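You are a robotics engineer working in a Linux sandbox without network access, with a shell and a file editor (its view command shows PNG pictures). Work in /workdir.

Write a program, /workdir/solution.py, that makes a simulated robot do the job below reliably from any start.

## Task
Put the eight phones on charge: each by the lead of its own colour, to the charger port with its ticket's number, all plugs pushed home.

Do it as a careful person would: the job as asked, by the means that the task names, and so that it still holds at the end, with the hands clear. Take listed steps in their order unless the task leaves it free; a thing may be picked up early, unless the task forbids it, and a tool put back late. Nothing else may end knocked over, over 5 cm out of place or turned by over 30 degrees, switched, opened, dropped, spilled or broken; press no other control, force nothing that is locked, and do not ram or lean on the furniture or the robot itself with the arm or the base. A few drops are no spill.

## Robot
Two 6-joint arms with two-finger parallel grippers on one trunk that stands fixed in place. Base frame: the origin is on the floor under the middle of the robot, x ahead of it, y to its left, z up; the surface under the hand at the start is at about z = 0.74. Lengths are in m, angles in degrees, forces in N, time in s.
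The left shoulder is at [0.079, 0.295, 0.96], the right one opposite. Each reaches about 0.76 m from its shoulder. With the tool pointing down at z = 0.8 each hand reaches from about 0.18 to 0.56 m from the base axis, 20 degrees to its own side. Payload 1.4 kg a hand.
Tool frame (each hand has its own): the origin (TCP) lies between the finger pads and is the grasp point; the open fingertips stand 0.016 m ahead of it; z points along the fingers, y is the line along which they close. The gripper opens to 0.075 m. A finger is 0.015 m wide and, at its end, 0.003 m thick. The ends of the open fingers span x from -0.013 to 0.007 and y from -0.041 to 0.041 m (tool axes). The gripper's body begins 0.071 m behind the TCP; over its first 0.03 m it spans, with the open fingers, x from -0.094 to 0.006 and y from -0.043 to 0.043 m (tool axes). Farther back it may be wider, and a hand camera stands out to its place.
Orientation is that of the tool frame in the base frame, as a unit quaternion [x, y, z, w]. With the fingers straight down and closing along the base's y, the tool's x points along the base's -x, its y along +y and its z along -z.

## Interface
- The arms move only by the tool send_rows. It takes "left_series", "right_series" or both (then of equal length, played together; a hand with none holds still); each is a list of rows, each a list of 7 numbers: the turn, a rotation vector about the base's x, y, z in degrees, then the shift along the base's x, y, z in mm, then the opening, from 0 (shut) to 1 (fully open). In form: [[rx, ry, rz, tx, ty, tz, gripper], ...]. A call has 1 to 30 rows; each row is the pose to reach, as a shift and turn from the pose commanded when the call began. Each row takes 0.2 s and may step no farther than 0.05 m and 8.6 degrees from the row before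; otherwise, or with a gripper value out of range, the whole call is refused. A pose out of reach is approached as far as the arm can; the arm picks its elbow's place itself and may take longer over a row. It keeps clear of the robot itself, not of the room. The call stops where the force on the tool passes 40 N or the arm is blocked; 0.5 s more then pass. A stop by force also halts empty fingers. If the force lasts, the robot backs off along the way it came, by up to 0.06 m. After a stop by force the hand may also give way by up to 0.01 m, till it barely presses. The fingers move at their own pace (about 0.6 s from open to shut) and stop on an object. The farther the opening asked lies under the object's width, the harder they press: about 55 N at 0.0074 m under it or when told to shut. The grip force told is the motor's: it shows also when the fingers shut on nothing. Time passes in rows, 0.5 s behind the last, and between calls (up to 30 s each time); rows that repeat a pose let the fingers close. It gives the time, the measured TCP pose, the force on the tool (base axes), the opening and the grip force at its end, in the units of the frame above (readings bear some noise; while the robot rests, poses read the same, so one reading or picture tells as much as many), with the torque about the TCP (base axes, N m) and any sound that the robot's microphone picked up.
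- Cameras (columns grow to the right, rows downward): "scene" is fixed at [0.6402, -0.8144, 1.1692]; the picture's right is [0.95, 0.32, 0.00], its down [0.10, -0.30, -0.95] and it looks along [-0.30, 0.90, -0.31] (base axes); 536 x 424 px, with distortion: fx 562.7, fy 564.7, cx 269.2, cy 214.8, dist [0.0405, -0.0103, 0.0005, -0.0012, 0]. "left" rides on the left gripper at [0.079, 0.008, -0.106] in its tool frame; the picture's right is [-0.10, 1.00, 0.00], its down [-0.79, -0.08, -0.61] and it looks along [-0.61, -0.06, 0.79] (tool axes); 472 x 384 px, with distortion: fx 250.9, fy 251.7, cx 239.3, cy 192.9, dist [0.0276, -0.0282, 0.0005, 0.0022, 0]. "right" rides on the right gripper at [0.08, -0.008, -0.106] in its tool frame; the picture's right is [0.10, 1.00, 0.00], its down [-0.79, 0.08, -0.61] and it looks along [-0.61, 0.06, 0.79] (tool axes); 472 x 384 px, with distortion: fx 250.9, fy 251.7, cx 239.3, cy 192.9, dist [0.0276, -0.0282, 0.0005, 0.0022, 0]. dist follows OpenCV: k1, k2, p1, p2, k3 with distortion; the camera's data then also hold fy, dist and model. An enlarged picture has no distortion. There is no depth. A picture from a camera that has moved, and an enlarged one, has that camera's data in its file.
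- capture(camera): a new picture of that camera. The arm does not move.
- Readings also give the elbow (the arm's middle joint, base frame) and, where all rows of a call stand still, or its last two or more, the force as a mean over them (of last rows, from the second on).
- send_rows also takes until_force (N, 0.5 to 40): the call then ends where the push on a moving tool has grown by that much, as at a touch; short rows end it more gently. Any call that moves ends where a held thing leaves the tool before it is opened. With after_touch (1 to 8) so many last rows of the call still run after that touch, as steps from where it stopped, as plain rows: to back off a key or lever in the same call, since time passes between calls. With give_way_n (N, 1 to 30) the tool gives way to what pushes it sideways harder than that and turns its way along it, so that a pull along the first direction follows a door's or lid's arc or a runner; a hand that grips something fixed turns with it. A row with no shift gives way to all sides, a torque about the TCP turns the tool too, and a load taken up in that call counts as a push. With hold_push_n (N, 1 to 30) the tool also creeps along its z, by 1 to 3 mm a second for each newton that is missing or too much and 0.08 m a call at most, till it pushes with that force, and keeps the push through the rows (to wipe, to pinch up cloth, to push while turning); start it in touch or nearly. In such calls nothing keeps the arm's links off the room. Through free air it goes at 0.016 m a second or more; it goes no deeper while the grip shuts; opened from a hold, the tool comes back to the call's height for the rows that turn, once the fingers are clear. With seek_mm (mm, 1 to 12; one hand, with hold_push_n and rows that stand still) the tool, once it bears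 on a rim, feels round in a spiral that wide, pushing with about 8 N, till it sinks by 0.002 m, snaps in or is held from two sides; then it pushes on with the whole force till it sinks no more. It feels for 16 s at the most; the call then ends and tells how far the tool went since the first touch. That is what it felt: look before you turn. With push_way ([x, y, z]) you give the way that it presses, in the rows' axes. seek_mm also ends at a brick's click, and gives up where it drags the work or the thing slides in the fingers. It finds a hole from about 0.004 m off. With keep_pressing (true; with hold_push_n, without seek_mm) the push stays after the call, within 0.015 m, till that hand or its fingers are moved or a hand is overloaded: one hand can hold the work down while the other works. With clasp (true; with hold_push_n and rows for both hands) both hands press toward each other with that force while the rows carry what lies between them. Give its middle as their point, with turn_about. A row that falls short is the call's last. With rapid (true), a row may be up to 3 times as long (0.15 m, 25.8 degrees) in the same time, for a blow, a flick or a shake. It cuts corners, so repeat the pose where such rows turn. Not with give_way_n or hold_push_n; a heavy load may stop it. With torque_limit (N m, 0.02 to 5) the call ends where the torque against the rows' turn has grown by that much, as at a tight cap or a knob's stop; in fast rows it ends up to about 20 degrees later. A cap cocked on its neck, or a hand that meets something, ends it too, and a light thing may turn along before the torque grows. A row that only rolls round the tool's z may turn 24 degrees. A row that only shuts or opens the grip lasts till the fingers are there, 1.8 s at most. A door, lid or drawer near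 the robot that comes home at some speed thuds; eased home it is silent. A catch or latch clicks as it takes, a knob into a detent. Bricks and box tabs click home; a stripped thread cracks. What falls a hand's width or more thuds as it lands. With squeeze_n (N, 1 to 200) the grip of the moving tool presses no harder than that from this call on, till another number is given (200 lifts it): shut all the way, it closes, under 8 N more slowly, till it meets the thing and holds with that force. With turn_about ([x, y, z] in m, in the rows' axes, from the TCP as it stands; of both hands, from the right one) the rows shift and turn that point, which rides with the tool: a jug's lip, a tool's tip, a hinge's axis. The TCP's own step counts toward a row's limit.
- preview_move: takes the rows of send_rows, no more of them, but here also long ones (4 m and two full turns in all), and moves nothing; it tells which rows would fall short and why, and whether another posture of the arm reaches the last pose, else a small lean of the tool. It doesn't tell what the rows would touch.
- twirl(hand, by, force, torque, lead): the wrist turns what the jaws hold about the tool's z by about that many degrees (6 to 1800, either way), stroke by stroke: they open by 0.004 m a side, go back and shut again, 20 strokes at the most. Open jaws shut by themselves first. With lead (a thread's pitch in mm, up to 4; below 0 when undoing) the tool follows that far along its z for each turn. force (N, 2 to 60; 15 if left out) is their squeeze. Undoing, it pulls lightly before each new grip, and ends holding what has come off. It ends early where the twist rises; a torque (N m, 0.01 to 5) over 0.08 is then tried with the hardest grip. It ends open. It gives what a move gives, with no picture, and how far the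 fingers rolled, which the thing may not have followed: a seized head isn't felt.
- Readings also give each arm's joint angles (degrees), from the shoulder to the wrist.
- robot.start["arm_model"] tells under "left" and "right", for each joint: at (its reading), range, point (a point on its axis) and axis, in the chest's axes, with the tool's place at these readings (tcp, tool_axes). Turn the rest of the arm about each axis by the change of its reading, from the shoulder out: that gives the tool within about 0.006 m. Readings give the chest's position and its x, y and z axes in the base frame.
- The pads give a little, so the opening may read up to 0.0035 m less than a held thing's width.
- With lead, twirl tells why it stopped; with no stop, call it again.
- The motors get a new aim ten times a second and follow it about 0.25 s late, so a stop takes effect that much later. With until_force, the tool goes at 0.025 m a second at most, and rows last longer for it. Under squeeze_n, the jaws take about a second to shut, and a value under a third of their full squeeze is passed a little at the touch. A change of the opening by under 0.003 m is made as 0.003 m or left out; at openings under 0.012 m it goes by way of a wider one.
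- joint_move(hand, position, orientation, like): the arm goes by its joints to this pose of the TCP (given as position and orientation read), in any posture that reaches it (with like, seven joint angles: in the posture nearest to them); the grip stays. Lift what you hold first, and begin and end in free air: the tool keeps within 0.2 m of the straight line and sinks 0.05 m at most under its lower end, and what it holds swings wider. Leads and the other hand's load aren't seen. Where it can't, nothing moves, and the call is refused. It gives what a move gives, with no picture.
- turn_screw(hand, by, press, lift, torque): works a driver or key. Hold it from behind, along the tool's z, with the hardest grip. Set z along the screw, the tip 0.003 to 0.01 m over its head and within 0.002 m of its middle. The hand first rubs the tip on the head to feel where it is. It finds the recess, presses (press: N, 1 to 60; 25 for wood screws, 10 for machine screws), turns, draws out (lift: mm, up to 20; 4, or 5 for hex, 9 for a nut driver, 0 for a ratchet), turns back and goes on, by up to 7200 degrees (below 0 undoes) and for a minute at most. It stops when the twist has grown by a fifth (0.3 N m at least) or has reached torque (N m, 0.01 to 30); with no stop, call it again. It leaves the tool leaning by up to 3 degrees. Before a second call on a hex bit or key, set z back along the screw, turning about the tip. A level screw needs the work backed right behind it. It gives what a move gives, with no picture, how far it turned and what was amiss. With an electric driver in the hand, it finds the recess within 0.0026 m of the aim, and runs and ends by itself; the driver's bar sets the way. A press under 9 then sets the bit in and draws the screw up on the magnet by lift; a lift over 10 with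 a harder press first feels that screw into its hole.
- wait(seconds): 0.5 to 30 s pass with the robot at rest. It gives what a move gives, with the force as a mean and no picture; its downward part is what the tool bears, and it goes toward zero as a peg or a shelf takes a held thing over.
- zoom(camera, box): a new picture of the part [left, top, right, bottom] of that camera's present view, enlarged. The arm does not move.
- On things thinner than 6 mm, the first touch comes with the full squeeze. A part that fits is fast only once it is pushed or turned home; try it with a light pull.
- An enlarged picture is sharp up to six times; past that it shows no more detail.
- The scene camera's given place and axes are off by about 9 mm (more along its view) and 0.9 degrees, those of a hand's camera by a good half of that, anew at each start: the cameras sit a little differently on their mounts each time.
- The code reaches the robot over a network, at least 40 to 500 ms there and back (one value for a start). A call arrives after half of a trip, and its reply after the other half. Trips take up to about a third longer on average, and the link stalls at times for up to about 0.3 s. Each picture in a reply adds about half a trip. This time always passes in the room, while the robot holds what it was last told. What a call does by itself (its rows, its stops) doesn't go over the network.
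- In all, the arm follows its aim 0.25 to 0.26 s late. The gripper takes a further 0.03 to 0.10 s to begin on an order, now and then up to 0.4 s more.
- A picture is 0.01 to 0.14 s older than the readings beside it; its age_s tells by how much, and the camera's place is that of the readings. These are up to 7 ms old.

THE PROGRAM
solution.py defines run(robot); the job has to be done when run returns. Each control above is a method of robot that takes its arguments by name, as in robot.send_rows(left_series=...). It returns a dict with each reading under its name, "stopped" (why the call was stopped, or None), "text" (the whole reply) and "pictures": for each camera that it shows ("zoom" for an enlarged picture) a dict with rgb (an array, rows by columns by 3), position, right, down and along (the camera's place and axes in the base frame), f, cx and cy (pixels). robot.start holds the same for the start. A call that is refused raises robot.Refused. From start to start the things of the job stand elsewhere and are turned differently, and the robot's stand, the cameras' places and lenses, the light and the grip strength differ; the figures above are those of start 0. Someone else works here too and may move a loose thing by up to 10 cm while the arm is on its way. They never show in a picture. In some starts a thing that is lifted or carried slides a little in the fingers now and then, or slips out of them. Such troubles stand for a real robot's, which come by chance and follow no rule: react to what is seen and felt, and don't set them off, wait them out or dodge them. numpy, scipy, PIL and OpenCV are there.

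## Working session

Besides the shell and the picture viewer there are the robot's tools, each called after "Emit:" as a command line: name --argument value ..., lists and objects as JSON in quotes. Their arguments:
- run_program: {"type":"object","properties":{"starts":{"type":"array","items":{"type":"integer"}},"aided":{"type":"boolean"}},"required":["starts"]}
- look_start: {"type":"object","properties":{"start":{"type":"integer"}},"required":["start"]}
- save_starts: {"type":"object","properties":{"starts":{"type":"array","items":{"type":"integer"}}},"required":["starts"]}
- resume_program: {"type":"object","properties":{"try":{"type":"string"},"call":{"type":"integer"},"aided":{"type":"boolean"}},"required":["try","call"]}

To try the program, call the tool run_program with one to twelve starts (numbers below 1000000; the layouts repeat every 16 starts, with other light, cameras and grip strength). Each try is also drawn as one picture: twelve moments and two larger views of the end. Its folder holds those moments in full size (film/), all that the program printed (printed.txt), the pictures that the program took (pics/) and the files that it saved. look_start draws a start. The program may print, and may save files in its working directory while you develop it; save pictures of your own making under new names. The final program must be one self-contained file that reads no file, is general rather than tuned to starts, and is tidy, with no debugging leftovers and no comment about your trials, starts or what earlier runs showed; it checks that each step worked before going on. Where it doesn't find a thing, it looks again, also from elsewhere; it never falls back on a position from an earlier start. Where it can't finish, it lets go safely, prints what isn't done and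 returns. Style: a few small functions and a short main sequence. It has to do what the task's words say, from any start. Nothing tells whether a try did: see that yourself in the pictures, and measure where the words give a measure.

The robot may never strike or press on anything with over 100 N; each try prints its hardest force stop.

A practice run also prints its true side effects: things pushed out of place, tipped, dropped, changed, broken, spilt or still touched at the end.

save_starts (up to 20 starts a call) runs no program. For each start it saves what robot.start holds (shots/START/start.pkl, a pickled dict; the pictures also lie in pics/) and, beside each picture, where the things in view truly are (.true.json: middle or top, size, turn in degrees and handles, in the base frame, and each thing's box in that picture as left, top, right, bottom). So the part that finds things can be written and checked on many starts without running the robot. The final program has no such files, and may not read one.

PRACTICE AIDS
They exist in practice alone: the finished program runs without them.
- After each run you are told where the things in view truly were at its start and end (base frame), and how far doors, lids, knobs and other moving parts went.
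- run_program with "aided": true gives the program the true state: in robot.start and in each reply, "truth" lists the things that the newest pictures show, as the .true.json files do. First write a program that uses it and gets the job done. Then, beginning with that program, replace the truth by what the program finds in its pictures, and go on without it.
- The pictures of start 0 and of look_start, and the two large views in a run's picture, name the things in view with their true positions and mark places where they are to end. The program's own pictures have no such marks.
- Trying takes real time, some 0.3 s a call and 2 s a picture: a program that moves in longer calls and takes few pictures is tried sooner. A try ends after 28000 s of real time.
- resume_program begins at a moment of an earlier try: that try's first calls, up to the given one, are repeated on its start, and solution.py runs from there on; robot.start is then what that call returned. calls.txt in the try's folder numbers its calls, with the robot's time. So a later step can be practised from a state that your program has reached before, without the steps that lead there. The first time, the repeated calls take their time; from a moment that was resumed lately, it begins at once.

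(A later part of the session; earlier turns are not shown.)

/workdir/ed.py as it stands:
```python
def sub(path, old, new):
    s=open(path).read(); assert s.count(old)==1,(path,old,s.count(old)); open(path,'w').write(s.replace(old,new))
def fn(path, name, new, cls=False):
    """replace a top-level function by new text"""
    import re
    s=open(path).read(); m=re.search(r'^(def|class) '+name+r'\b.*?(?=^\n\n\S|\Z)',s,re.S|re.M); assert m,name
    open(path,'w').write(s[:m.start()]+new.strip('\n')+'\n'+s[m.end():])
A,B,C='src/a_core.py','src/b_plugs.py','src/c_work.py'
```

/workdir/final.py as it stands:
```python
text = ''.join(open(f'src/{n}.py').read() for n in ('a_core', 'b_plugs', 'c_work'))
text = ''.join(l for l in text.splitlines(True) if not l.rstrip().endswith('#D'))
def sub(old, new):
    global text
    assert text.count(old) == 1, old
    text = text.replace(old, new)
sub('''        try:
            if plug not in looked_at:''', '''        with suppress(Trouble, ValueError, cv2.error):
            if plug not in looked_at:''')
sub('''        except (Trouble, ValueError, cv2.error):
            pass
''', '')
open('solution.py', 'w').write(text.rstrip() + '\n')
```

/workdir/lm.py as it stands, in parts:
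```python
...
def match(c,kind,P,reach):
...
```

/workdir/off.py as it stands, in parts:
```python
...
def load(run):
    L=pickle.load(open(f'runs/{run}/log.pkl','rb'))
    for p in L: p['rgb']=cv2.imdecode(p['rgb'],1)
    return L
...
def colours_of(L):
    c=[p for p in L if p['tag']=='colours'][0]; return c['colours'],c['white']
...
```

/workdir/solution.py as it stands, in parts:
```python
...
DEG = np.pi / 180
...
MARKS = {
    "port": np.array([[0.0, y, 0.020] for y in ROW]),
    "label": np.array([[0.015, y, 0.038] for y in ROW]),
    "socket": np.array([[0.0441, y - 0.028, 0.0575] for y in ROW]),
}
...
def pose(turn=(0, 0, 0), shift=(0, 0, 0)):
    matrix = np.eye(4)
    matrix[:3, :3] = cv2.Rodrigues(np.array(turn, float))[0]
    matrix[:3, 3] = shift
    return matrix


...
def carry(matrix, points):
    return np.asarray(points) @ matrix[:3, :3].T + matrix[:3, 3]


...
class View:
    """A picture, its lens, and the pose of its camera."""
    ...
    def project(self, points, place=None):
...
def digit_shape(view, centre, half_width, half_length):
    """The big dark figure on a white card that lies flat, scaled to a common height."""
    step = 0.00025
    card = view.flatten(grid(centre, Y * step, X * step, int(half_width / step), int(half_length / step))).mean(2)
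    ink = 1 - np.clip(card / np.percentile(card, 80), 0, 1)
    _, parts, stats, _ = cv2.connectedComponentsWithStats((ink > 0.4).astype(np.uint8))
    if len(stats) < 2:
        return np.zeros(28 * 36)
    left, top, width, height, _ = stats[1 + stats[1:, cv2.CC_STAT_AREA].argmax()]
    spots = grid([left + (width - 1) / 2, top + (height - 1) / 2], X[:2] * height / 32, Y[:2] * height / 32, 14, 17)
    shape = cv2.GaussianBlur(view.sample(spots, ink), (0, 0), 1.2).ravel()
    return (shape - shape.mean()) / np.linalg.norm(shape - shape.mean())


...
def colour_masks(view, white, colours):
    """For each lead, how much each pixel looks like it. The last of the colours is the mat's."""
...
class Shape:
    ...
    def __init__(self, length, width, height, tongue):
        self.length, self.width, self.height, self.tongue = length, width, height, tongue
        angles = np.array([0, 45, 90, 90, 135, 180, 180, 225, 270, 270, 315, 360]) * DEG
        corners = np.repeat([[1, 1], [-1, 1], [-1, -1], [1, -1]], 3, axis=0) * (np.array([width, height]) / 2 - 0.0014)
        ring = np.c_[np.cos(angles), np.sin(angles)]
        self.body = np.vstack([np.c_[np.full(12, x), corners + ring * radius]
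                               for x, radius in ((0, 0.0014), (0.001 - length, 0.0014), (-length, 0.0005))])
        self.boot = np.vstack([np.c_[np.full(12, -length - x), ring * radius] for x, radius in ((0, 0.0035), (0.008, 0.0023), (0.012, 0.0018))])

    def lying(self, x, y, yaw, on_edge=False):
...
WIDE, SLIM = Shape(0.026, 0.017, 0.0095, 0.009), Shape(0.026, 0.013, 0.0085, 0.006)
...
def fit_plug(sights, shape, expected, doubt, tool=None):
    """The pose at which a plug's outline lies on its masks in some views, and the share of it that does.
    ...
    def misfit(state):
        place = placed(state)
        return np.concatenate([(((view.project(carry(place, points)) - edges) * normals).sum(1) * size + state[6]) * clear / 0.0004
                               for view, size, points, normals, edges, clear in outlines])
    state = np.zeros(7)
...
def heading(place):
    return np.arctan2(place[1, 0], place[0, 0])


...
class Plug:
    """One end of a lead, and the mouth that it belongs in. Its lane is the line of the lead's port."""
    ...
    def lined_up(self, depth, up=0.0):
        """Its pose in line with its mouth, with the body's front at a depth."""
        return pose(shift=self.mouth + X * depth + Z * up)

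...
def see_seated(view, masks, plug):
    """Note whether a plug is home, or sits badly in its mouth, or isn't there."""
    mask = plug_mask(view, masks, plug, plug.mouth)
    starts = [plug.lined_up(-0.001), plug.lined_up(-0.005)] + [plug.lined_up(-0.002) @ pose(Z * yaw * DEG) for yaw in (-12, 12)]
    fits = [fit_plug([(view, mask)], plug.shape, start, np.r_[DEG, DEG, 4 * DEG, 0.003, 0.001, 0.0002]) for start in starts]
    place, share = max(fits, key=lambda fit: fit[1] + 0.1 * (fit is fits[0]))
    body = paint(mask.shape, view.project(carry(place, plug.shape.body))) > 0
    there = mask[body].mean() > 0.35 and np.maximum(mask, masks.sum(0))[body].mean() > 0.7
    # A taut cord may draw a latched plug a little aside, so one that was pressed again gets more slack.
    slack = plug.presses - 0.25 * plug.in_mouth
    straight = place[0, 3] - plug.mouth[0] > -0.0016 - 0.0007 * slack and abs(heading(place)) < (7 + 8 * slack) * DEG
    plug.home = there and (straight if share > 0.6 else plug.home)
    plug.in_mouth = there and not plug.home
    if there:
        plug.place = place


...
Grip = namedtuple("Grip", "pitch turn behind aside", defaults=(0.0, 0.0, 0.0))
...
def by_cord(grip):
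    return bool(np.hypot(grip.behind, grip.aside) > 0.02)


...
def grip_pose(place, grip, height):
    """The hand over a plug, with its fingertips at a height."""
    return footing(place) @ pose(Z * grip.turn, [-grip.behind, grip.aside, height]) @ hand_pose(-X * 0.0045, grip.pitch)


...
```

```bash
cd /workdir; cat > e1.py <<'E'
from ed import *
sub(B,'''    _, parts, stats, _ = cv2.connectedComponentsWithStats((ink > 0.4).astype(np.uint8))''','''    stats = cv2.connectedComponentsWithStats((ink > 0.4).astype(np.uint8))[2]''')
sub(B,'''        self.boot = np.vstack([np.c_[np.full(12, -length - x), ring * radius] for x, radius in ((0, 0.0035), (0.008, 0.0023), (0.012, 0.0018))])''',
'''        self.boot = np.vstack([np.c_[np.full(12, -length - x), ring * radius]
                               for x, radius in ((0, 0.0035), (0.008, 0.0023), (0.012, 0.0018))])''')
sub(B,'''        return np.concatenate([(((view.project(carry(place, points)) - edges) * normals).sum(1) * size + state[6]) * clear / 0.0004
                               for view, size, points, normals, edges, clear in outlines])''',
'''        return np.concatenate([(((view.project(carry(place, points)) - edges) * normals).sum(1) * size + state[6]) * clear
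                               for view, size, points, normals, edges, clear in outlines]) / 0.0004''')
sub(C,'''    starts = [plug.lined_up(-0.001), plug.lined_up(-0.005)] + [plug.lined_up(-0.002) @ pose(Z * yaw * DEG) for yaw in (-12, 12)]
    fits = [fit_plug([(view, mask)], plug.shape, start, np.r_[DEG, DEG, 4 * DEG, 0.003, 0.001, 0.0002]) for start in starts]
    place, share = max(fits, key=lambda fit: fit[1] + 0.1 * (fit is fits[0]))''',
'''    starts = [plug.lined_up(depth) @ pose(Z * yaw * DEG) for depth, yaw in ((-0.001, 0), (-0.005, 0), (-0.002, -12), (-0.002, 12))]
    doubt = np.r_[DEG, DEG, 4 * DEG, 0.003, 0.001, 0.0002]
    found = [fit_plug([(view, mask)], plug.shape, start, doubt) for start in starts]
    place, share = max(found, key=lambda fit: fit[1] + 0.1 * (fit is found[0]))''')
E
python3 e1.py; python3 final.py; awk 'length>128{print NR": "$0}' solution.py
```

```text
940:         slips = [pose(shift=X * slide) for slide in (-0.006, 0.006)] + [pose(Y * tilt, -Z * tilt * 0.015) for tilt in (-0.25, 0.25)]
951:     starts = [plug.lined_up(depth) @ pose(Z * yaw * DEG) for depth, yaw in ((-0.001, 0), (-0.005, 0), (-0.002, -12), (-0.002, 12))]
1261:     easy = carry(pose(Z * heading(plug.place), plug.place[:3, 3]), arc - X * (0.038 + 0.03 * by_cord(grip))) + carry(pose(Z * yaw), X * 0.025)
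1262:     cameras = [carry(grip_pose(pose(Z * yaw) @ pose(shift=X * 0.013), each, 0), arm.mount[:3, 3]) for each in (grip, Grip(pitch))]
```

```bash
cd /workdir; cat > e1.py <<'E'
from ed import *
sub(C,'''        slips = [pose(shift=X * slide) for slide in (-0.006, 0.006)] + [pose(Y * tilt, -Z * tilt * 0.015) for tilt in (-0.25, 0.25)]''',
'''        slips = [pose(shift=X * slide) for slide in (-0.006, 0.006)]
        slips += [pose(Y * tilt, -Z * tilt * 0.015) for tilt in (-0.25, 0.25)]''')
sub(C,'''    starts = [plug.lined_up(depth) @ pose(Z * yaw * DEG) for depth, yaw in ((-0.001, 0), (-0.005, 0), (-0.002, -12), (-0.002, 12))]''',
'''    starts = [plug.lined_up(depth) @ pose(Z * yaw * DEG)
              for depth, yaw in ((-0.001, 0), (-0.005, 0), (-0.002, -12), (-0.002, 12))]''')
sub(C,'''    easy = carry(pose(Z * heading(plug.place), plug.place[:3, 3]), arc - X * (0.038 + 0.03 * by_cord(grip))) + carry(pose(Z * yaw), X * 0.025)
    cameras = [carry(grip_pose(pose(Z * yaw) @ pose(shift=X * 0.013), each, 0), arm.mount[:3, 3]) for each in (grip, Grip(pitch))]''',
'''    easy = carry(pose(Z * heading(plug.place), plug.place[:3, 3]), arc - X * (0.038 + 0.03 * by_cord(grip)))
    easy += carry(pose(Z * yaw), X * 0.025)
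    laid = pose(Z * yaw) @ pose(shift=X * 0.013)
    cameras = [carry(grip_pose(laid, each, 0), arm.mount[:3, 3]) for each in (grip, Grip(pitch))]''')
E
python3 e1.py; timeout 500 python3 t11.py 025_start101 025_start108 2>&1 | tail -5 | cut -c1-200; cat > t17.py <<'E'
exec(open('off.py').read())
L=load('025_start101'); col,wh=colours_of(L)
n=0
for p in L:
    if p['tag']=='inspect' and 'lead' in p:
        v=View(p,p['place']); sh=WIDE if p['wide'] else SLIM
        M=MARKS['port' if p['wide'] else 'socket']; m=M[np.linalg.norm(M-p['plug'][:3,3],axis=1).argmin()]
        a=Plug(p['lead'],sh,m,m[1]); a.twin=Plug(p['lead'],sh,m,m[1])
        see_seated(v,colour_masks(v,wh[p['side']],col),a); print(int(a.home),end='')
print()
E
python3 t17.py; python3 final.py; python3 -c "import solution"; cp solution.py final_028.py
```

```text
025_start101 390greS 21/0/2 r21.8 | 615pinS 21/0/2 r46.6!
025_start108 526redS 12/0/4 r38.4!
Traceback (most recent call last):
  File "/workdir/t17.py", line 9, in <module>
    see_seated(v,colour_masks(v,wh[p['side']],col),a); print(int(a.home),end='')
    ~~~~~~~~~~^^^^^^^^^^^^^^^^^^^^^^^^^^^^^^^^^^^^^^^
  File "<string>", line 250, in see_seated
  File "<string>", line 84, in note_plug
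IndexError: list index out of range
```

```bash
cd /workdir; sed -i 's/^n=0/LOG.append({})/' t17.py; python3 t17.py; cmp solution.py final_028.py && echo same
```

```text
1111111111111111
same
```

Emit:
run_program --starts '[208,209,210,211,212,213,214,215]' --aided false

```text
start 208: the program ran to its end; ended at 831 s after 656 calls; force stops 0; side effects: none; picture: runs/028_start208/film.png
truly, at the start (base frame, m): red charging lead middle [0.295, 0.291, 0.743]; red wide plug middle [0.373, 0.329, 0.745], turned -77.0 degrees; red slim plug middle [0.381, 0.29, 0.745], turned -77.0 degrees; yellow charging lead middle [0.359, 0.176, 0.742]; yellow wide plug middle [0.446, 0.183, 0.745], turned -99.0 degrees; yellow slim plug middle [0.439, 0.144, 0.744], turned -99.0 degrees; blue charging lead middle [0.275, 0.461, 0.742]; blue wide plug middle [0.358, 0.437, 0.745], turned -120.0 degrees; blue slim plug middle [0.337, 0.403, 0.744], turned -120.0 degrees; white charging lead middle [0.343, 0.011, 0.742]; white wide plug middle [0.429, 0.022, 0.745], turned -96.0 degrees; white slim plug middle [0.424, -0.018, 0.744], turned -96.0 degrees; green charging lead middle [0.379, 0.292, 0.742]; green wide plug middle [0.466, 0.304, 0.745], turned -95.0 degrees; green slim plug middle [0.461, 0.265, 0.744], turned -95.0 degrees; pink charging lead middle [0.376, 0.092, 0.742]
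truly, at the end (base frame, m): red charging lead middle [0.455, 0.392, 0.781]; red wide plug middle [0.504, 0.344, 0.76], turned -90.0 degrees; red slim plug middle [0.547, 0.398, 0.798], turned -90.0 degrees; yellow charging lead middle [0.456, 0.31, 0.778]; yellow wide plug middle [0.504, 0.262, 0.76], turned -90.0 degrees; yellow slim plug middle [0.547, 0.316, 0.798], turned -90.0 degrees; blue charging lead middle [0.465, 0.323, 0.772]; blue wide plug middle [0.504, 0.426, 0.76], turned -90.0 degrees; blue slim plug middle [0.547, 0.234, 0.798], turned -90.0 degrees; white charging lead middle [0.461, 0.094, 0.773]; white wide plug middle [0.505, 0.016, 0.76], turned -90.0 degrees; white slim plug middle [0.547, 0.152, 0.798], turned -90.0 degrees; green charging lead middle [0.47, 0.114, 0.772]; green wide plug middle [0.504, 0.18, 0.76], turned -89.0 degrees; green slim plug middle [0.547, 0.07, 0.797], turned -90.0 degrees; pink charging lead middle [0.45, 0.03, 0.771]

start 209: the program ran to its end; ended at 1200 s after 739 calls; force stops 0; side effects: none; picture: runs/028_start209/film.png
truly, at the start (base frame, m): red charging lead middle [0.339, 0.297, 0.742]; red wide plug middle [0.426, 0.305, 0.745], turned -97.0 degrees; red slim plug middle [0.42, 0.266, 0.744], turned -97.0 degrees; yellow charging lead middle [0.378, 0.129, 0.742]; yellow wide plug middle [0.466, 0.129, 0.745], turned -103.0 degrees; yellow slim plug middle [0.455, 0.09, 0.744], turned -103.0 degrees; blue charging lead middle [0.298, 0.309, 0.744]; blue wide plug middle [0.354, 0.372, 0.745], turned -60.0 degrees; blue slim plug middle [0.38, 0.343, 0.745], turned -56.0 degrees; white charging lead middle [0.324, -0.046, 0.742]; white wide plug middle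 [0.409, -0.026, 0.745], turned -90.0 degrees; white slim plug middle [0.408, -0.066, 0.744], turned -90.0 degrees; green charging lead middle [0.295, 0.149, 0.743]; green wide plug middle [0.382, 0.161, 0.745], turned -96.0 degrees; green slim plug middle [0.376, 0.121, 0.745], turned -95.0 degrees; pink charging lead middle [0.376, 0.01, 0.742]
truly, at the end (base frame, m): red charging lead middle [0.456, 0.343, 0.779]; red wide plug middle [0.504, 0.294, 0.76], turned -91.0 degrees; red slim plug middle [0.547, 0.348, 0.798], turned -90.0 degrees; yellow charging lead middle [0.453, 0.247, 0.768]; yellow wide plug middle [0.504, 0.212, 0.76], turned -90.0 degrees; yellow slim plug middle [0.547, 0.266, 0.797], turned -90.0 degrees; blue charging lead middle [0.464, 0.273, 0.774]; blue wide plug middle [0.504, 0.376, 0.76], turned -89.0 degrees; blue slim plug middle [0.547, 0.184, 0.798], turned -90.0 degrees; white charging lead middle [0.466, 0.042, 0.77]; white wide plug middle [0.504, -0.034, 0.76], turned -90.0 degrees; white slim plug middle [0.547, 0.102, 0.798], turned -90.0 degrees; green charging lead middle [0.467, 0.064, 0.778]; green wide plug middle [0.504, 0.13, 0.76], turned -90.0 degrees; green slim plug middle [0.547, 0.02, 0.797], turned -90.0 degrees; pink charging lead middle [0.45, -0.02, 0.771]

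start 210: the program ran to its end; ended at 942 s after 644 calls; force stops 0; side effects: none; picture: runs/028_start210/film.png
truly, at the start (base frame, m): red charging lead middle [0.369, 0.278, 0.742]; red wide plug middle [0.453, 0.301, 0.745], turned -88.0 degrees; red slim plug middle [0.454, 0.261, 0.744], turned -88.0 degrees; yellow charging lead middle [0.31, 0.141, 0.742]; yellow wide plug middle [0.397, 0.132, 0.745], turned -109.0 degrees; yellow slim plug middle [0.382, 0.095, 0.744], turned -109.0 degrees; blue charging lead middle [0.374, 0.378, 0.742]; blue wide plug middle [0.46, 0.383, 0.745], turned -100.0 degrees; blue slim plug middle [0.452, 0.344, 0.744], turned -100.0 degrees; white charging lead middle [0.35, -0.027, 0.742]; white wide plug middle [0.437, -0.028, 0.745], turned -103.0 degrees; white slim plug middle [0.426, -0.067, 0.744], turned -103.0 degrees; green charging lead middle [0.379, 0.165, 0.742]; green wide plug middle [0.462, 0.168, 0.745], turned -91.0 degrees; green slim plug middle [0.46, 0.128, 0.744], turned -91.0 degrees; pink charging lead middle [0.36, 0.043, 0.742]
truly, at the end (base frame, m): red charging lead middle [0.455, 0.341, 0.782]; red wide plug middle [0.504, 0.294, 0.76], turned -90.0 degrees; red slim plug middle [0.547, 0.348, 0.798], turned -90.0 degrees; yellow charging lead middle [0.456, 0.261, 0.78]; yellow wide plug middle [0.504, 0.212, 0.761], turned -91.0 degrees; yellow slim plug middle [0.547, 0.266, 0.798], turned -90.0 degrees; blue charging lead middle [0.464, 0.273, 0.775]; blue wide plug middle [0.504, 0.376, 0.76], turned -90.0 degrees; blue slim plug middle [0.547, 0.184, 0.798], turned -90.0 degrees; white charging lead middle [0.461, 0.042, 0.774]; white wide plug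 middle [0.504, -0.034, 0.76], turned -90.0 degrees; white slim plug middle [0.547, 0.102, 0.798], turned -90.0 degrees; green charging lead middle [0.449, 0.073, 0.776]; green wide plug middle [0.504, 0.13, 0.76], turned -89.0 degrees; green slim plug middle [0.547, 0.02, 0.797], turned -90.0 degrees; pink charging lead middle [0.449, -0.02, 0.772]

start 211: the program ran to its end; ended at 969 s after 657 calls; force stops 0; side effects: none; picture: runs/028_start211/film.png
truly, at the start (base frame, m): red charging lead middle [0.287, 0.333, 0.743]; red wide plug middle [0.371, 0.359, 0.745], turned -86.0 degrees; red slim plug middle [0.372, 0.319, 0.745], turned -86.0 degrees; yellow charging lead middle [0.366, 0.184, 0.742]; yellow wide plug middle [0.453, 0.192, 0.745], turned -98.0 degrees; yellow slim plug middle [0.446, 0.152, 0.744], turned -98.0 degrees; blue charging lead middle [0.302, 0.434, 0.742]; blue wide plug middle [0.388, 0.44, 0.745], turned -99.0 degrees; blue slim plug middle [0.381, 0.401, 0.744], turned -99.0 degrees; white charging lead middle [0.296, 0.025, 0.742]; white wide plug middle [0.382, 0.042, 0.745], turned -92.0 degrees; white slim plug middle [0.38, 0.002, 0.744], turned -91.0 degrees; green charging lead middle [0.381, 0.316, 0.742]; green wide plug middle [0.466, 0.336, 0.745], turned -90.0 degrees; green slim plug middle [0.465, 0.296, 0.744], turned -90.0 degrees; pink charging lead middle [0.388, 0.063, 0.742]
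truly, at the end (base frame, m): red charging lead middle [0.456, 0.393, 0.779]; red wide plug middle [0.504, 0.344, 0.76], turned -91.0 degrees; red slim plug middle [0.547, 0.398, 0.798], turned -90.0 degrees; yellow charging lead middle [0.456, 0.31, 0.779]; yellow wide plug middle [0.504, 0.262, 0.76], turned -90.0 degrees; yellow slim plug middle [0.547, 0.316, 0.798], turned -90.0 degrees; blue charging lead middle [0.465, 0.323, 0.772]; blue wide plug middle [0.504, 0.426, 0.76], turned -90.0 degrees; blue slim plug middle [0.547, 0.234, 0.798], turned -90.0 degrees; white charging lead middle [0.459, 0.094, 0.774]; white wide plug middle [0.504, 0.016, 0.76], turned -90.0 degrees; white slim plug middle [0.547, 0.152, 0.798], turned -90.0 degrees; green charging lead middle [0.472, 0.113, 0.771]; green wide plug middle [0.504, 0.18, 0.76], turned -90.0 degrees; green slim plug middle [0.547, 0.07, 0.797], turned -90.0 degrees; pink charging lead middle [0.451, 0.039, 0.773]

start 212: the program ran to its end; ended at 1120 s after 749 calls; force stops 0; side effects: none; picture: runs/028_start212/film.png
truly, at the start (base frame, m): red charging lead middle [0.26, 0.246, 0.742]; red wide plug middle [0.331, 0.297, 0.745], turned -67.0 degrees; red slim plug middle [0.345, 0.26, 0.744], turned -67.0 degrees; yellow charging lead middle [0.262, 0.119, 0.743]; yellow wide plug middle [0.345, 0.133, 0.745], turned -96.0 degrees; yellow slim plug middle [0.347, 0.094, 0.744], turned -97.0 degrees; blue charging lead middle [0.268, 0.401, 0.742]; blue wide plug middle [0.353, 0.417, 0.745], turned -93.0 degrees; blue slim plug middle [0.35, 0.377, 0.744], turned -93.0 degrees; white charging lead middle [0.293, -0.026, 0.742]; white wide plug middle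 [0.38, -0.022, 0.745], turned -100.0 degrees; white slim plug middle [0.371, -0.061, 0.744], turned -100.0 degrees; green charging lead middle [0.333, 0.141, 0.742]; green wide plug middle [0.42, 0.156, 0.745], turned -93.0 degrees; green slim plug middle [0.414, 0.117, 0.744], turned -93.0 degrees; pink charging lead middle [0.341, 0.049, 0.742]
truly, at the end (base frame, m): red charging lead middle [0.434, 0.288, 0.793]; red wide plug middle [0.454, 0.294, 0.76], turned -90.0 degrees; red slim plug middle [0.497, 0.347, 0.797], turned -88.0 degrees; yellow charging lead middle [0.408, 0.262, 0.772]; yellow wide plug middle [0.454, 0.212, 0.76], turned -90.0 degrees; yellow slim plug middle [0.497, 0.266, 0.797], turned -90.0 degrees; blue charging lead middle [0.432, 0.28, 0.786]; blue wide plug middle [0.454, 0.375, 0.76], turned -88.0 degrees; blue slim plug middle [0.497, 0.184, 0.798], turned -90.0 degrees; white charging lead middle [0.405, 0.042, 0.778]; white wide plug middle [0.454, -0.034, 0.76], turned -90.0 degrees; white slim plug middle [0.497, 0.102, 0.798], turned -90.0 degrees; green charging lead middle [0.4, 0.063, 0.775]; green wide plug middle [0.454, 0.13, 0.76], turned -90.0 degrees; green slim plug middle [0.497, 0.02, 0.797], turned -90.0 degrees; pink charging lead middle [0.399, -0.02, 0.775]

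start 213: the program ran to its end; ended at 1009 s after 746 calls; force stops 0; side effects: none; picture: runs/028_start213/film.png
truly, at the start (base frame, m): red charging lead middle [0.371, 0.289, 0.742]; red wide plug middle [0.457, 0.305, 0.745], turned -92.0 degrees; red slim plug middle [0.454, 0.265, 0.744], turned -92.0 degrees; yellow charging lead middle [0.302, 0.102, 0.742]; yellow wide plug middle [0.388, 0.115, 0.745], turned -95.0 degrees; yellow slim plug middle [0.383, 0.075, 0.744], turned -95.0 degrees; blue charging lead middle [0.319, 0.392, 0.742]; blue wide plug middle [0.406, 0.391, 0.745], turned -104.0 degrees; blue slim plug middle [0.395, 0.352, 0.744], turned -104.0 degrees; white charging lead middle [0.318, -0.071, 0.742]; white wide plug middle [0.392, -0.025, 0.745], turned -71.0 degrees; white slim plug middle [0.404, -0.063, 0.744], turned -71.0 degrees; green charging lead middle [0.317, 0.232, 0.742]; green wide plug middle [0.403, 0.221, 0.745], turned -110.0 degrees; green slim plug middle [0.388, 0.184, 0.744], turned -110.0 degrees; pink charging lead middle [0.377, 0.029, 0.742]
truly, at the end (base frame, m): red charging lead middle [0.453, 0.339, 0.781]; red wide plug middle [0.504, 0.294, 0.76], turned -90.0 degrees; red slim plug middle [0.547, 0.348, 0.798], turned -90.0 degrees; yellow charging lead middle [0.456, 0.26, 0.78]; yellow wide plug middle [0.504, 0.212, 0.76], turned -90.0 degrees; yellow slim plug middle [0.547, 0.266, 0.798], turned -90.0 degrees; blue charging lead middle [0.464, 0.273, 0.774]; blue wide plug middle [0.504, 0.376, 0.76], turned -90.0 degrees; blue slim plug middle [0.547, 0.184, 0.798], turned -90.0 degrees; white charging lead middle [0.466, 0.041, 0.767]; white wide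 plug middle [0.504, -0.034, 0.759], turned -91.0 degrees; white slim plug middle [0.547, 0.102, 0.797], turned -90.0 degrees; green charging lead middle [0.469, 0.066, 0.778]; green wide plug middle [0.504, 0.13, 0.76], turned -90.0 degrees; green slim plug middle [0.547, 0.02, 0.797], turned -90.0 degrees; pink charging lead middle [0.448, -0.012, 0.778]

start 214: the program ran to its end; ended at 894 s after 681 calls; force stops 0; side effects: none; picture: runs/028_start214/film.png
truly, at the start (base frame, m): red charging lead middle [0.34, 0.235, 0.742]; red wide plug middle [0.398, 0.3, 0.745], turned -54.0 degrees; red slim plug middle [0.42, 0.265, 0.744], turned -56.0 degrees; yellow charging lead middle [0.366, 0.126, 0.742]; yellow wide plug middle [0.452, 0.138, 0.745], turned -95.0 degrees; yellow slim plug middle [0.447, 0.098, 0.744], turned -95.0 degrees; blue charging lead middle [0.382, 0.391, 0.742]; blue wide plug middle [0.468, 0.397, 0.745], turned -99.0 degrees; blue slim plug middle [0.461, 0.357, 0.744], turned -99.0 degrees; white charging lead middle [0.287, -0.047, 0.742]; white wide plug middle [0.372, -0.026, 0.745], turned -89.0 degrees; white slim plug middle [0.371, -0.066, 0.744], turned -89.0 degrees; green charging lead middle [0.332, 0.202, 0.744]; green wide plug middle [0.421, 0.212, 0.745], turned -93.0 degrees; green slim plug middle [0.409, 0.173, 0.744], turned -94.0 degrees; pink charging lead middle [0.336, 0.018, 0.742]
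truly, at the end (base frame, m): red charging lead middle [0.458, 0.343, 0.783]; red wide plug middle [0.504, 0.294, 0.76], turned -90.0 degrees; red slim plug middle [0.547, 0.348, 0.798], turned -90.0 degrees; yellow charging lead middle [0.456, 0.261, 0.78]; yellow wide plug middle [0.504, 0.212, 0.76], turned -90.0 degrees; yellow slim plug middle [0.547, 0.266, 0.798], turned -90.0 degrees; blue charging lead middle [0.464, 0.273, 0.773]; blue wide plug middle [0.504, 0.376, 0.76], turned -90.0 degrees; blue slim plug middle [0.547, 0.184, 0.797], turned -90.0 degrees; white charging lead middle [0.462, 0.044, 0.772]; white wide plug middle [0.504, -0.034, 0.76], turned -90.0 degrees; white slim plug middle [0.547, 0.102, 0.798], turned -90.0 degrees; green charging lead middle [0.476, 0.058, 0.772]; green wide plug middle [0.504, 0.13, 0.76], turned -89.0 degrees; green slim plug middle [0.547, 0.02, 0.797], turned -90.0 degrees; pink charging lead middle [0.45, -0.021, 0.77]

start 215: the program ran to its end; ended at 1783 s after 1103 calls; force stops 0; side effects: none; picture: runs/028_start215/film.png
truly, at the start (base frame, m): red charging lead middle [0.311, 0.274, 0.742]; red wide plug middle [0.392, 0.307, 0.745], turned -81.0 degrees; red slim plug middle [0.397, 0.267, 0.744], turned -81.0 degrees; yellow charging lead middle [0.324, 0.091, 0.742]; yellow wide plug middle [0.399, 0.136, 0.745], turned -72.0 degrees; yellow slim plug middle [0.41, 0.098, 0.744], turned -72.0 degrees; blue charging lead middle [0.319, 0.412, 0.742]; blue wide plug middle [0.403, 0.392, 0.745], turned -117.0 degrees; blue slim plug middle [0.384, 0.357, 0.744], turned -117.0 degrees; white charging lead middle [0.262, -0.024, 0.744]; white wide plug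 middle [0.344, -0.029, 0.745], turned -109.0 degrees; white slim plug middle [0.341, -0.067, 0.744], turned -107.0 degrees; green charging lead middle [0.243, 0.194, 0.742]; green wide plug middle [0.33, 0.198, 0.745], turned -100.0 degrees; green slim plug middle [0.322, 0.159, 0.744], turned -100.0 degrees; pink charging lead middle [0.259, 0.03, 0.744]
truly, at the end (base frame, m): red charging lead middle [0.406, 0.343, 0.78]; red wide plug middle [0.454, 0.294, 0.76], turned -90.0 degrees; red slim plug middle [0.497, 0.348, 0.798], turned -90.0 degrees; yellow charging lead middle [0.416, 0.205, 0.777]; yellow wide plug middle [0.454, 0.212, 0.76], turned -90.0 degrees; yellow slim plug middle [0.497, 0.266, 0.797], turned -90.0 degrees; blue charging lead middle [0.414, 0.273, 0.774]; blue wide plug middle [0.454, 0.376, 0.76], turned -89.0 degrees; blue slim plug middle [0.497, 0.184, 0.798], turned -90.0 degrees; white charging lead middle [0.402, 0.057, 0.758]; white wide plug middle [0.455, -0.034, 0.76], turned -90.0 degrees; white slim plug middle [0.353, 0.058, 0.748], turned -172.0 degrees; green charging lead middle [0.409, 0.095, 0.785]; green wide plug middle [0.454, 0.131, 0.76], turned -91.0 degrees; green slim plug middle [0.497, 0.02, 0.796], turned -90.0 degrees; pink charging lead middle [0.401, -0.025, 0.774]
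Not done: the phone end of the lead for phone 4 from the left isn't home.
```

```bash
cd /workdir; ls runs/028_start215 runs/028_start215/film; ls runs/028_start215/pics | wc -l; ls runs/028_start215/pics | tail -6; tail -5 runs/028_start215/calls.txt | cut -c1-250; grep -n -i "pop" runs/028_*/calls.txt | cut -c1-200 | head; cat runs/028_start215/pics/$(ls runs/028_start215/pics | grep json | tail -1) | head -c 900
```

```text
runs/028_start215:
calls.txt
film
film.png
pics
printed.txt
solution.py

runs/028_start215/film:
00_0s.png
01_48s.png
02_105s.png
03_168s.png
04_267s.png
05_414s.png
06_648s.png
07_801s.png
08_988s.png
09_1221s.png
10_1507s.png
11_1783s.png
912
993_zoom.json
993_zoom.png
996_right.json
996_right.png
997_zoom.json
997_zoom.png
1099 1777.8 s zoom
1100 1778.5 s zoom
1101 1779.1 s zoom
1102 1779.8 s zoom
1103 1783.3 s send_rows
{"position": [0.2675, -0.0961, 0.8574], "right": [0.9938, 0.1065, -0.0319], "down": [0.0946, -0.6584, 0.7467], "along": [0.0585, -0.745, -0.6644], "f": 841.0, "cx": 269.1, "cy": 260.9, "age_s": 0.102}
```

View /workdir/runs/028_start215/film.png

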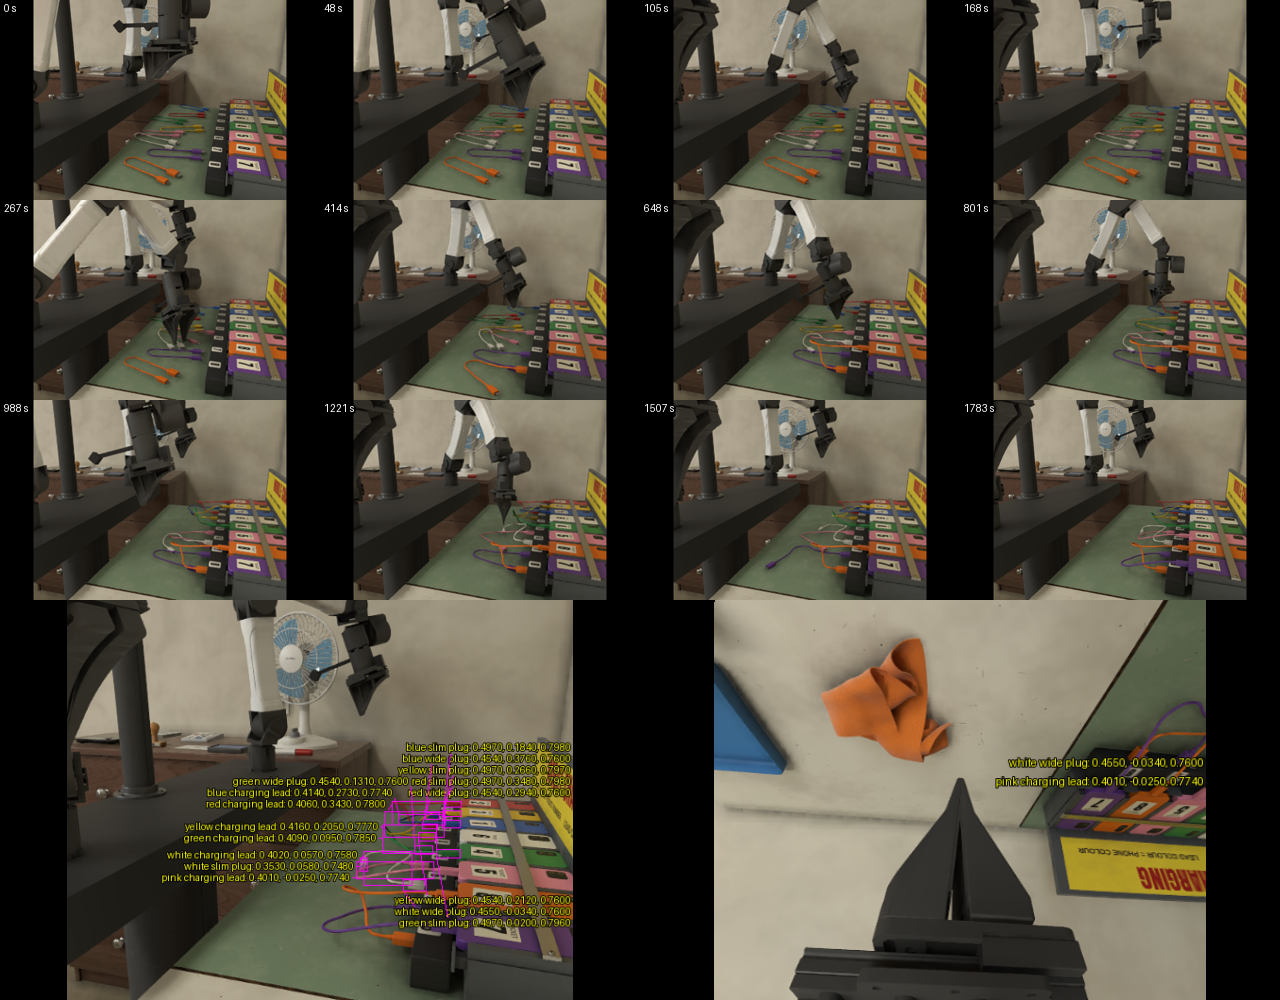

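```bash
cd /workdir; cat > fp.py <<'E'
import sys,os,json,re,numpy as np,cv2
def items(r):
    out=[]
    for f in os.listdir(f'runs/{r}/pics'):
        m=re.match(r'(\d+)_(\w+)\.json',f)
        if m: out.append((int(m[1]),m[2],json.load(open(f'runs/{r}/pics/{f}')),f'runs/{r}/pics/{f[:-5]}.png'))
    return sorted(out,key=lambda x:x[0])
def sheet(its,cols,sc,out='v/a.png',crop=None):
    ims=[]
    for n,k,j,p in its:
        im=cv2.imread(p)[::-1,::-1]
        if crop: im=im[crop[1]:crop[3],crop[0]:crop[2]]
        im=cv2.resize(im,None,fx=sc,fy=sc,interpolation=cv2.INTER_AREA).copy()
        cv2.putText(im,str(n),(3,12),0,.45,(0,255,255)); ims.append(im)
    while len(ims)%cols: ims.append(ims[0]*0)
    cv2.imwrite(out,np.vstack([np.hstack(ims[i:i+cols]) for i in range(0,len(ims),cols)]))
def tables(r,lo=0,hi=9999): return [i for i in items(r) if i[1]=='zoom' and i[2]['f']<470 and i[2]['position'][2]>0.98 and lo<=i[0]<hi]
E
python3 - <<'E'
exec(open('/workdir/fp.py').read())
T=tables('028_start215'); print(len(T),[t[0] for t in T])
sheet(T[3:45],7,0.52,crop=(0,0,472,300))
E
```

```text
54 [45, 50, 54, 58, 78, 115, 134, 148, 185, 206, 210, 227, 261, 295, 331, 345, 380, 415, 448, 482, 494, 508, 541, 553, 567, 571, 574, 582, 620, 631, 665, 671, 677, 690, 724, 728, 749, 766, 784, 797, 814, 832, 845, 863, 880, 896, 910, 926, 943, 960, 974, 989, 1022, 1040]
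```

View /workdir/v/a.png

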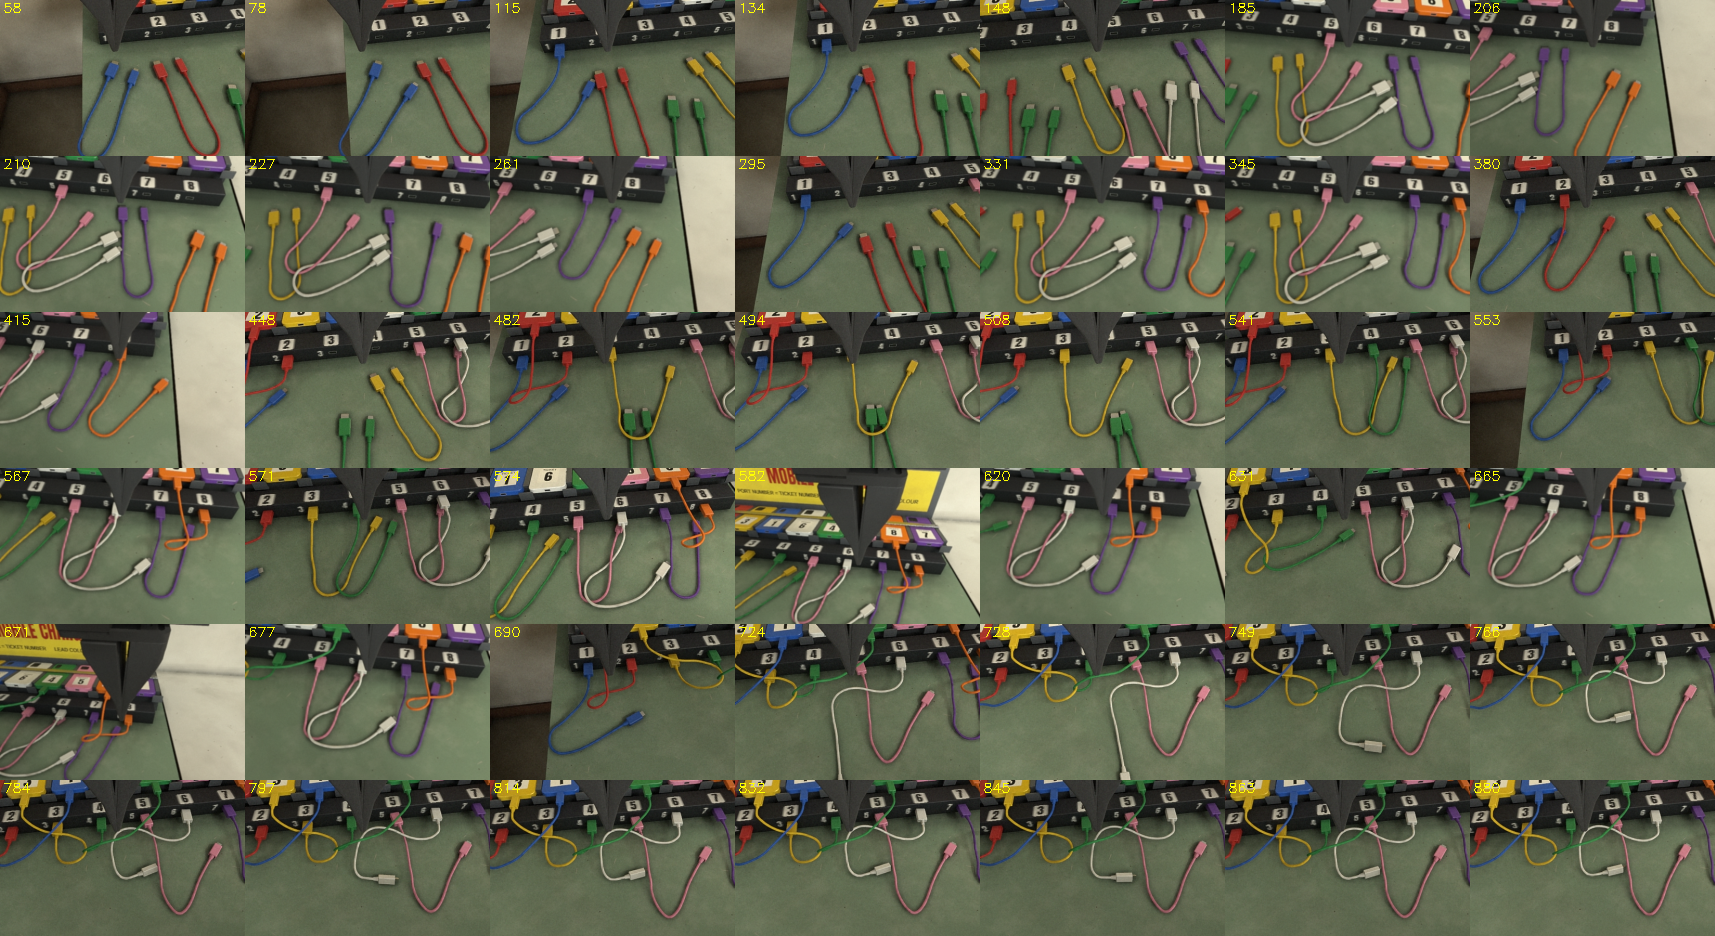

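```bash
cd /workdir; python3 - <<'E'
exec(open('/workdir/fp.py').read())
I=[i for i in items('028_start215') if 665<=i[0]<850 and not 690<i[0]<723 and (i[1]=='zoom' or i[2]['position'][2]<0.9)]
print(len(I))
I=[i for i in I if i[1]=='zoom' or i[0]<690 or i[0] in range(785,797) or i[0] in range(833,845)]
print(len(I))
sheet(I[:56],8,0.45)
E
sed -n 676,692p runs/028_start215/calls.txt | cut -c1-100 | tr '\n' ';'
```

```text
58
47
676 1082.0 s send_rows;677 1082.3 s capture;678 1082.8 s zoom;679 1084.7 s send_rows;680 1086.0 s send_rows;681 1086.2 s zoom;682 1086.8 s zoom;683 1093.9 s send_rows;684 1094.2 s capture;685 1094.9 s zoom;686 1100.3 s send_rows;687 1101.5 s send_rows;688 1103.5 s send_rows;689 1106.9 s send_rows;690 1107.2 s capture;691 1107.9 s zoom;692 1109.1 s zoom;Traceback (most recent call last):
  File "<stdin>", line 6, in <module>
  File "<string>", line 16, in sheet
    return _nx.concatenate(arrs, 1, dtype=dtype, casting=casting)
           ~~~~~~~~~~~~~~~^^^^^^^^^^^^^^^^^^^^^^^^^^^^^^^^^^^^^^^
ValueError: all the input array dimensions except for the concatenation axis must match exactly, but along dimension 0, the array at index 0 has size 173 and the array at index 1 has size 172
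```

View /workdir/v/a.png

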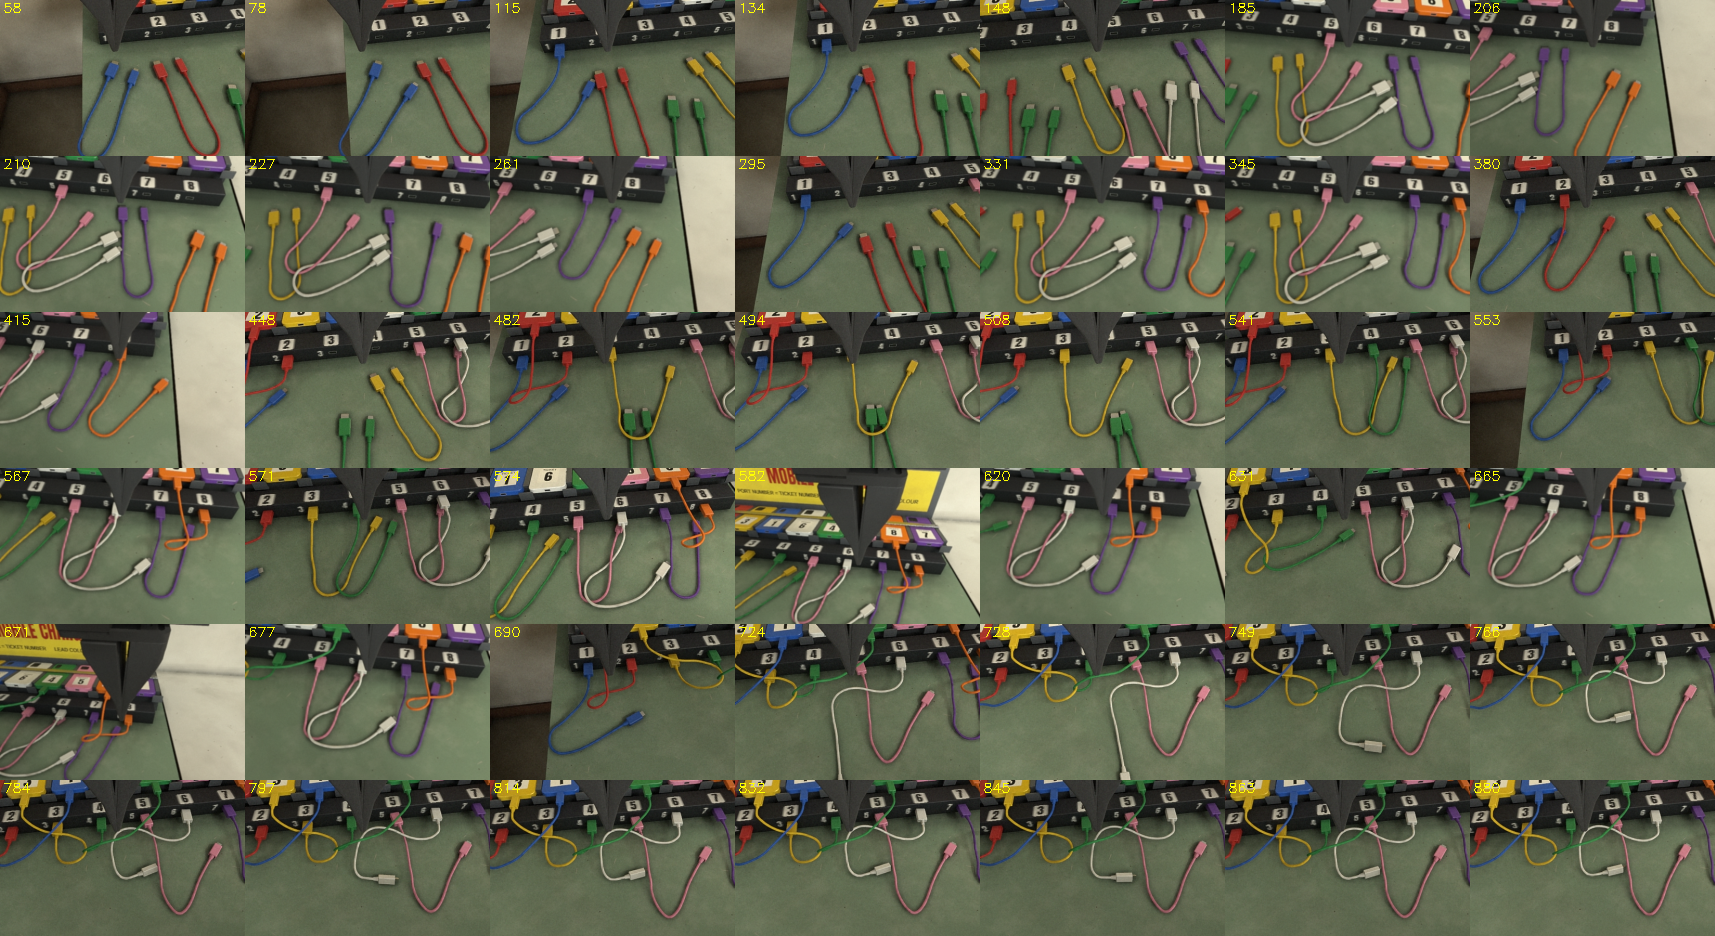

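```bash
cd /workdir; sed -i 's/im=cv2.resize(im,None,fx=sc,fy=sc,interpolation=cv2.INTER_AREA).copy()/im=cv2.resize(im,(int((crop[2]-crop[0] if crop else 472)*sc),int((crop[3]-crop[1] if crop else 384)*sc)),interpolation=cv2.INTER_AREA).copy()/' fp.py; python3 - <<'E'
exec(open('/workdir/fp.py').read())
I=[i for i in items('028_start215') if 665<=i[0]<850 and not 690<i[0]<723 and (i[1]=='zoom' or i[2]['position'][2]<0.9)]
I=[i for i in I if i[1]=='zoom' or i[0]<690 or i[0] in range(785,797) or i[0] in range(833,845)]
sheet(I[:48],8,0.45)
E
```

```text
(no output)
```

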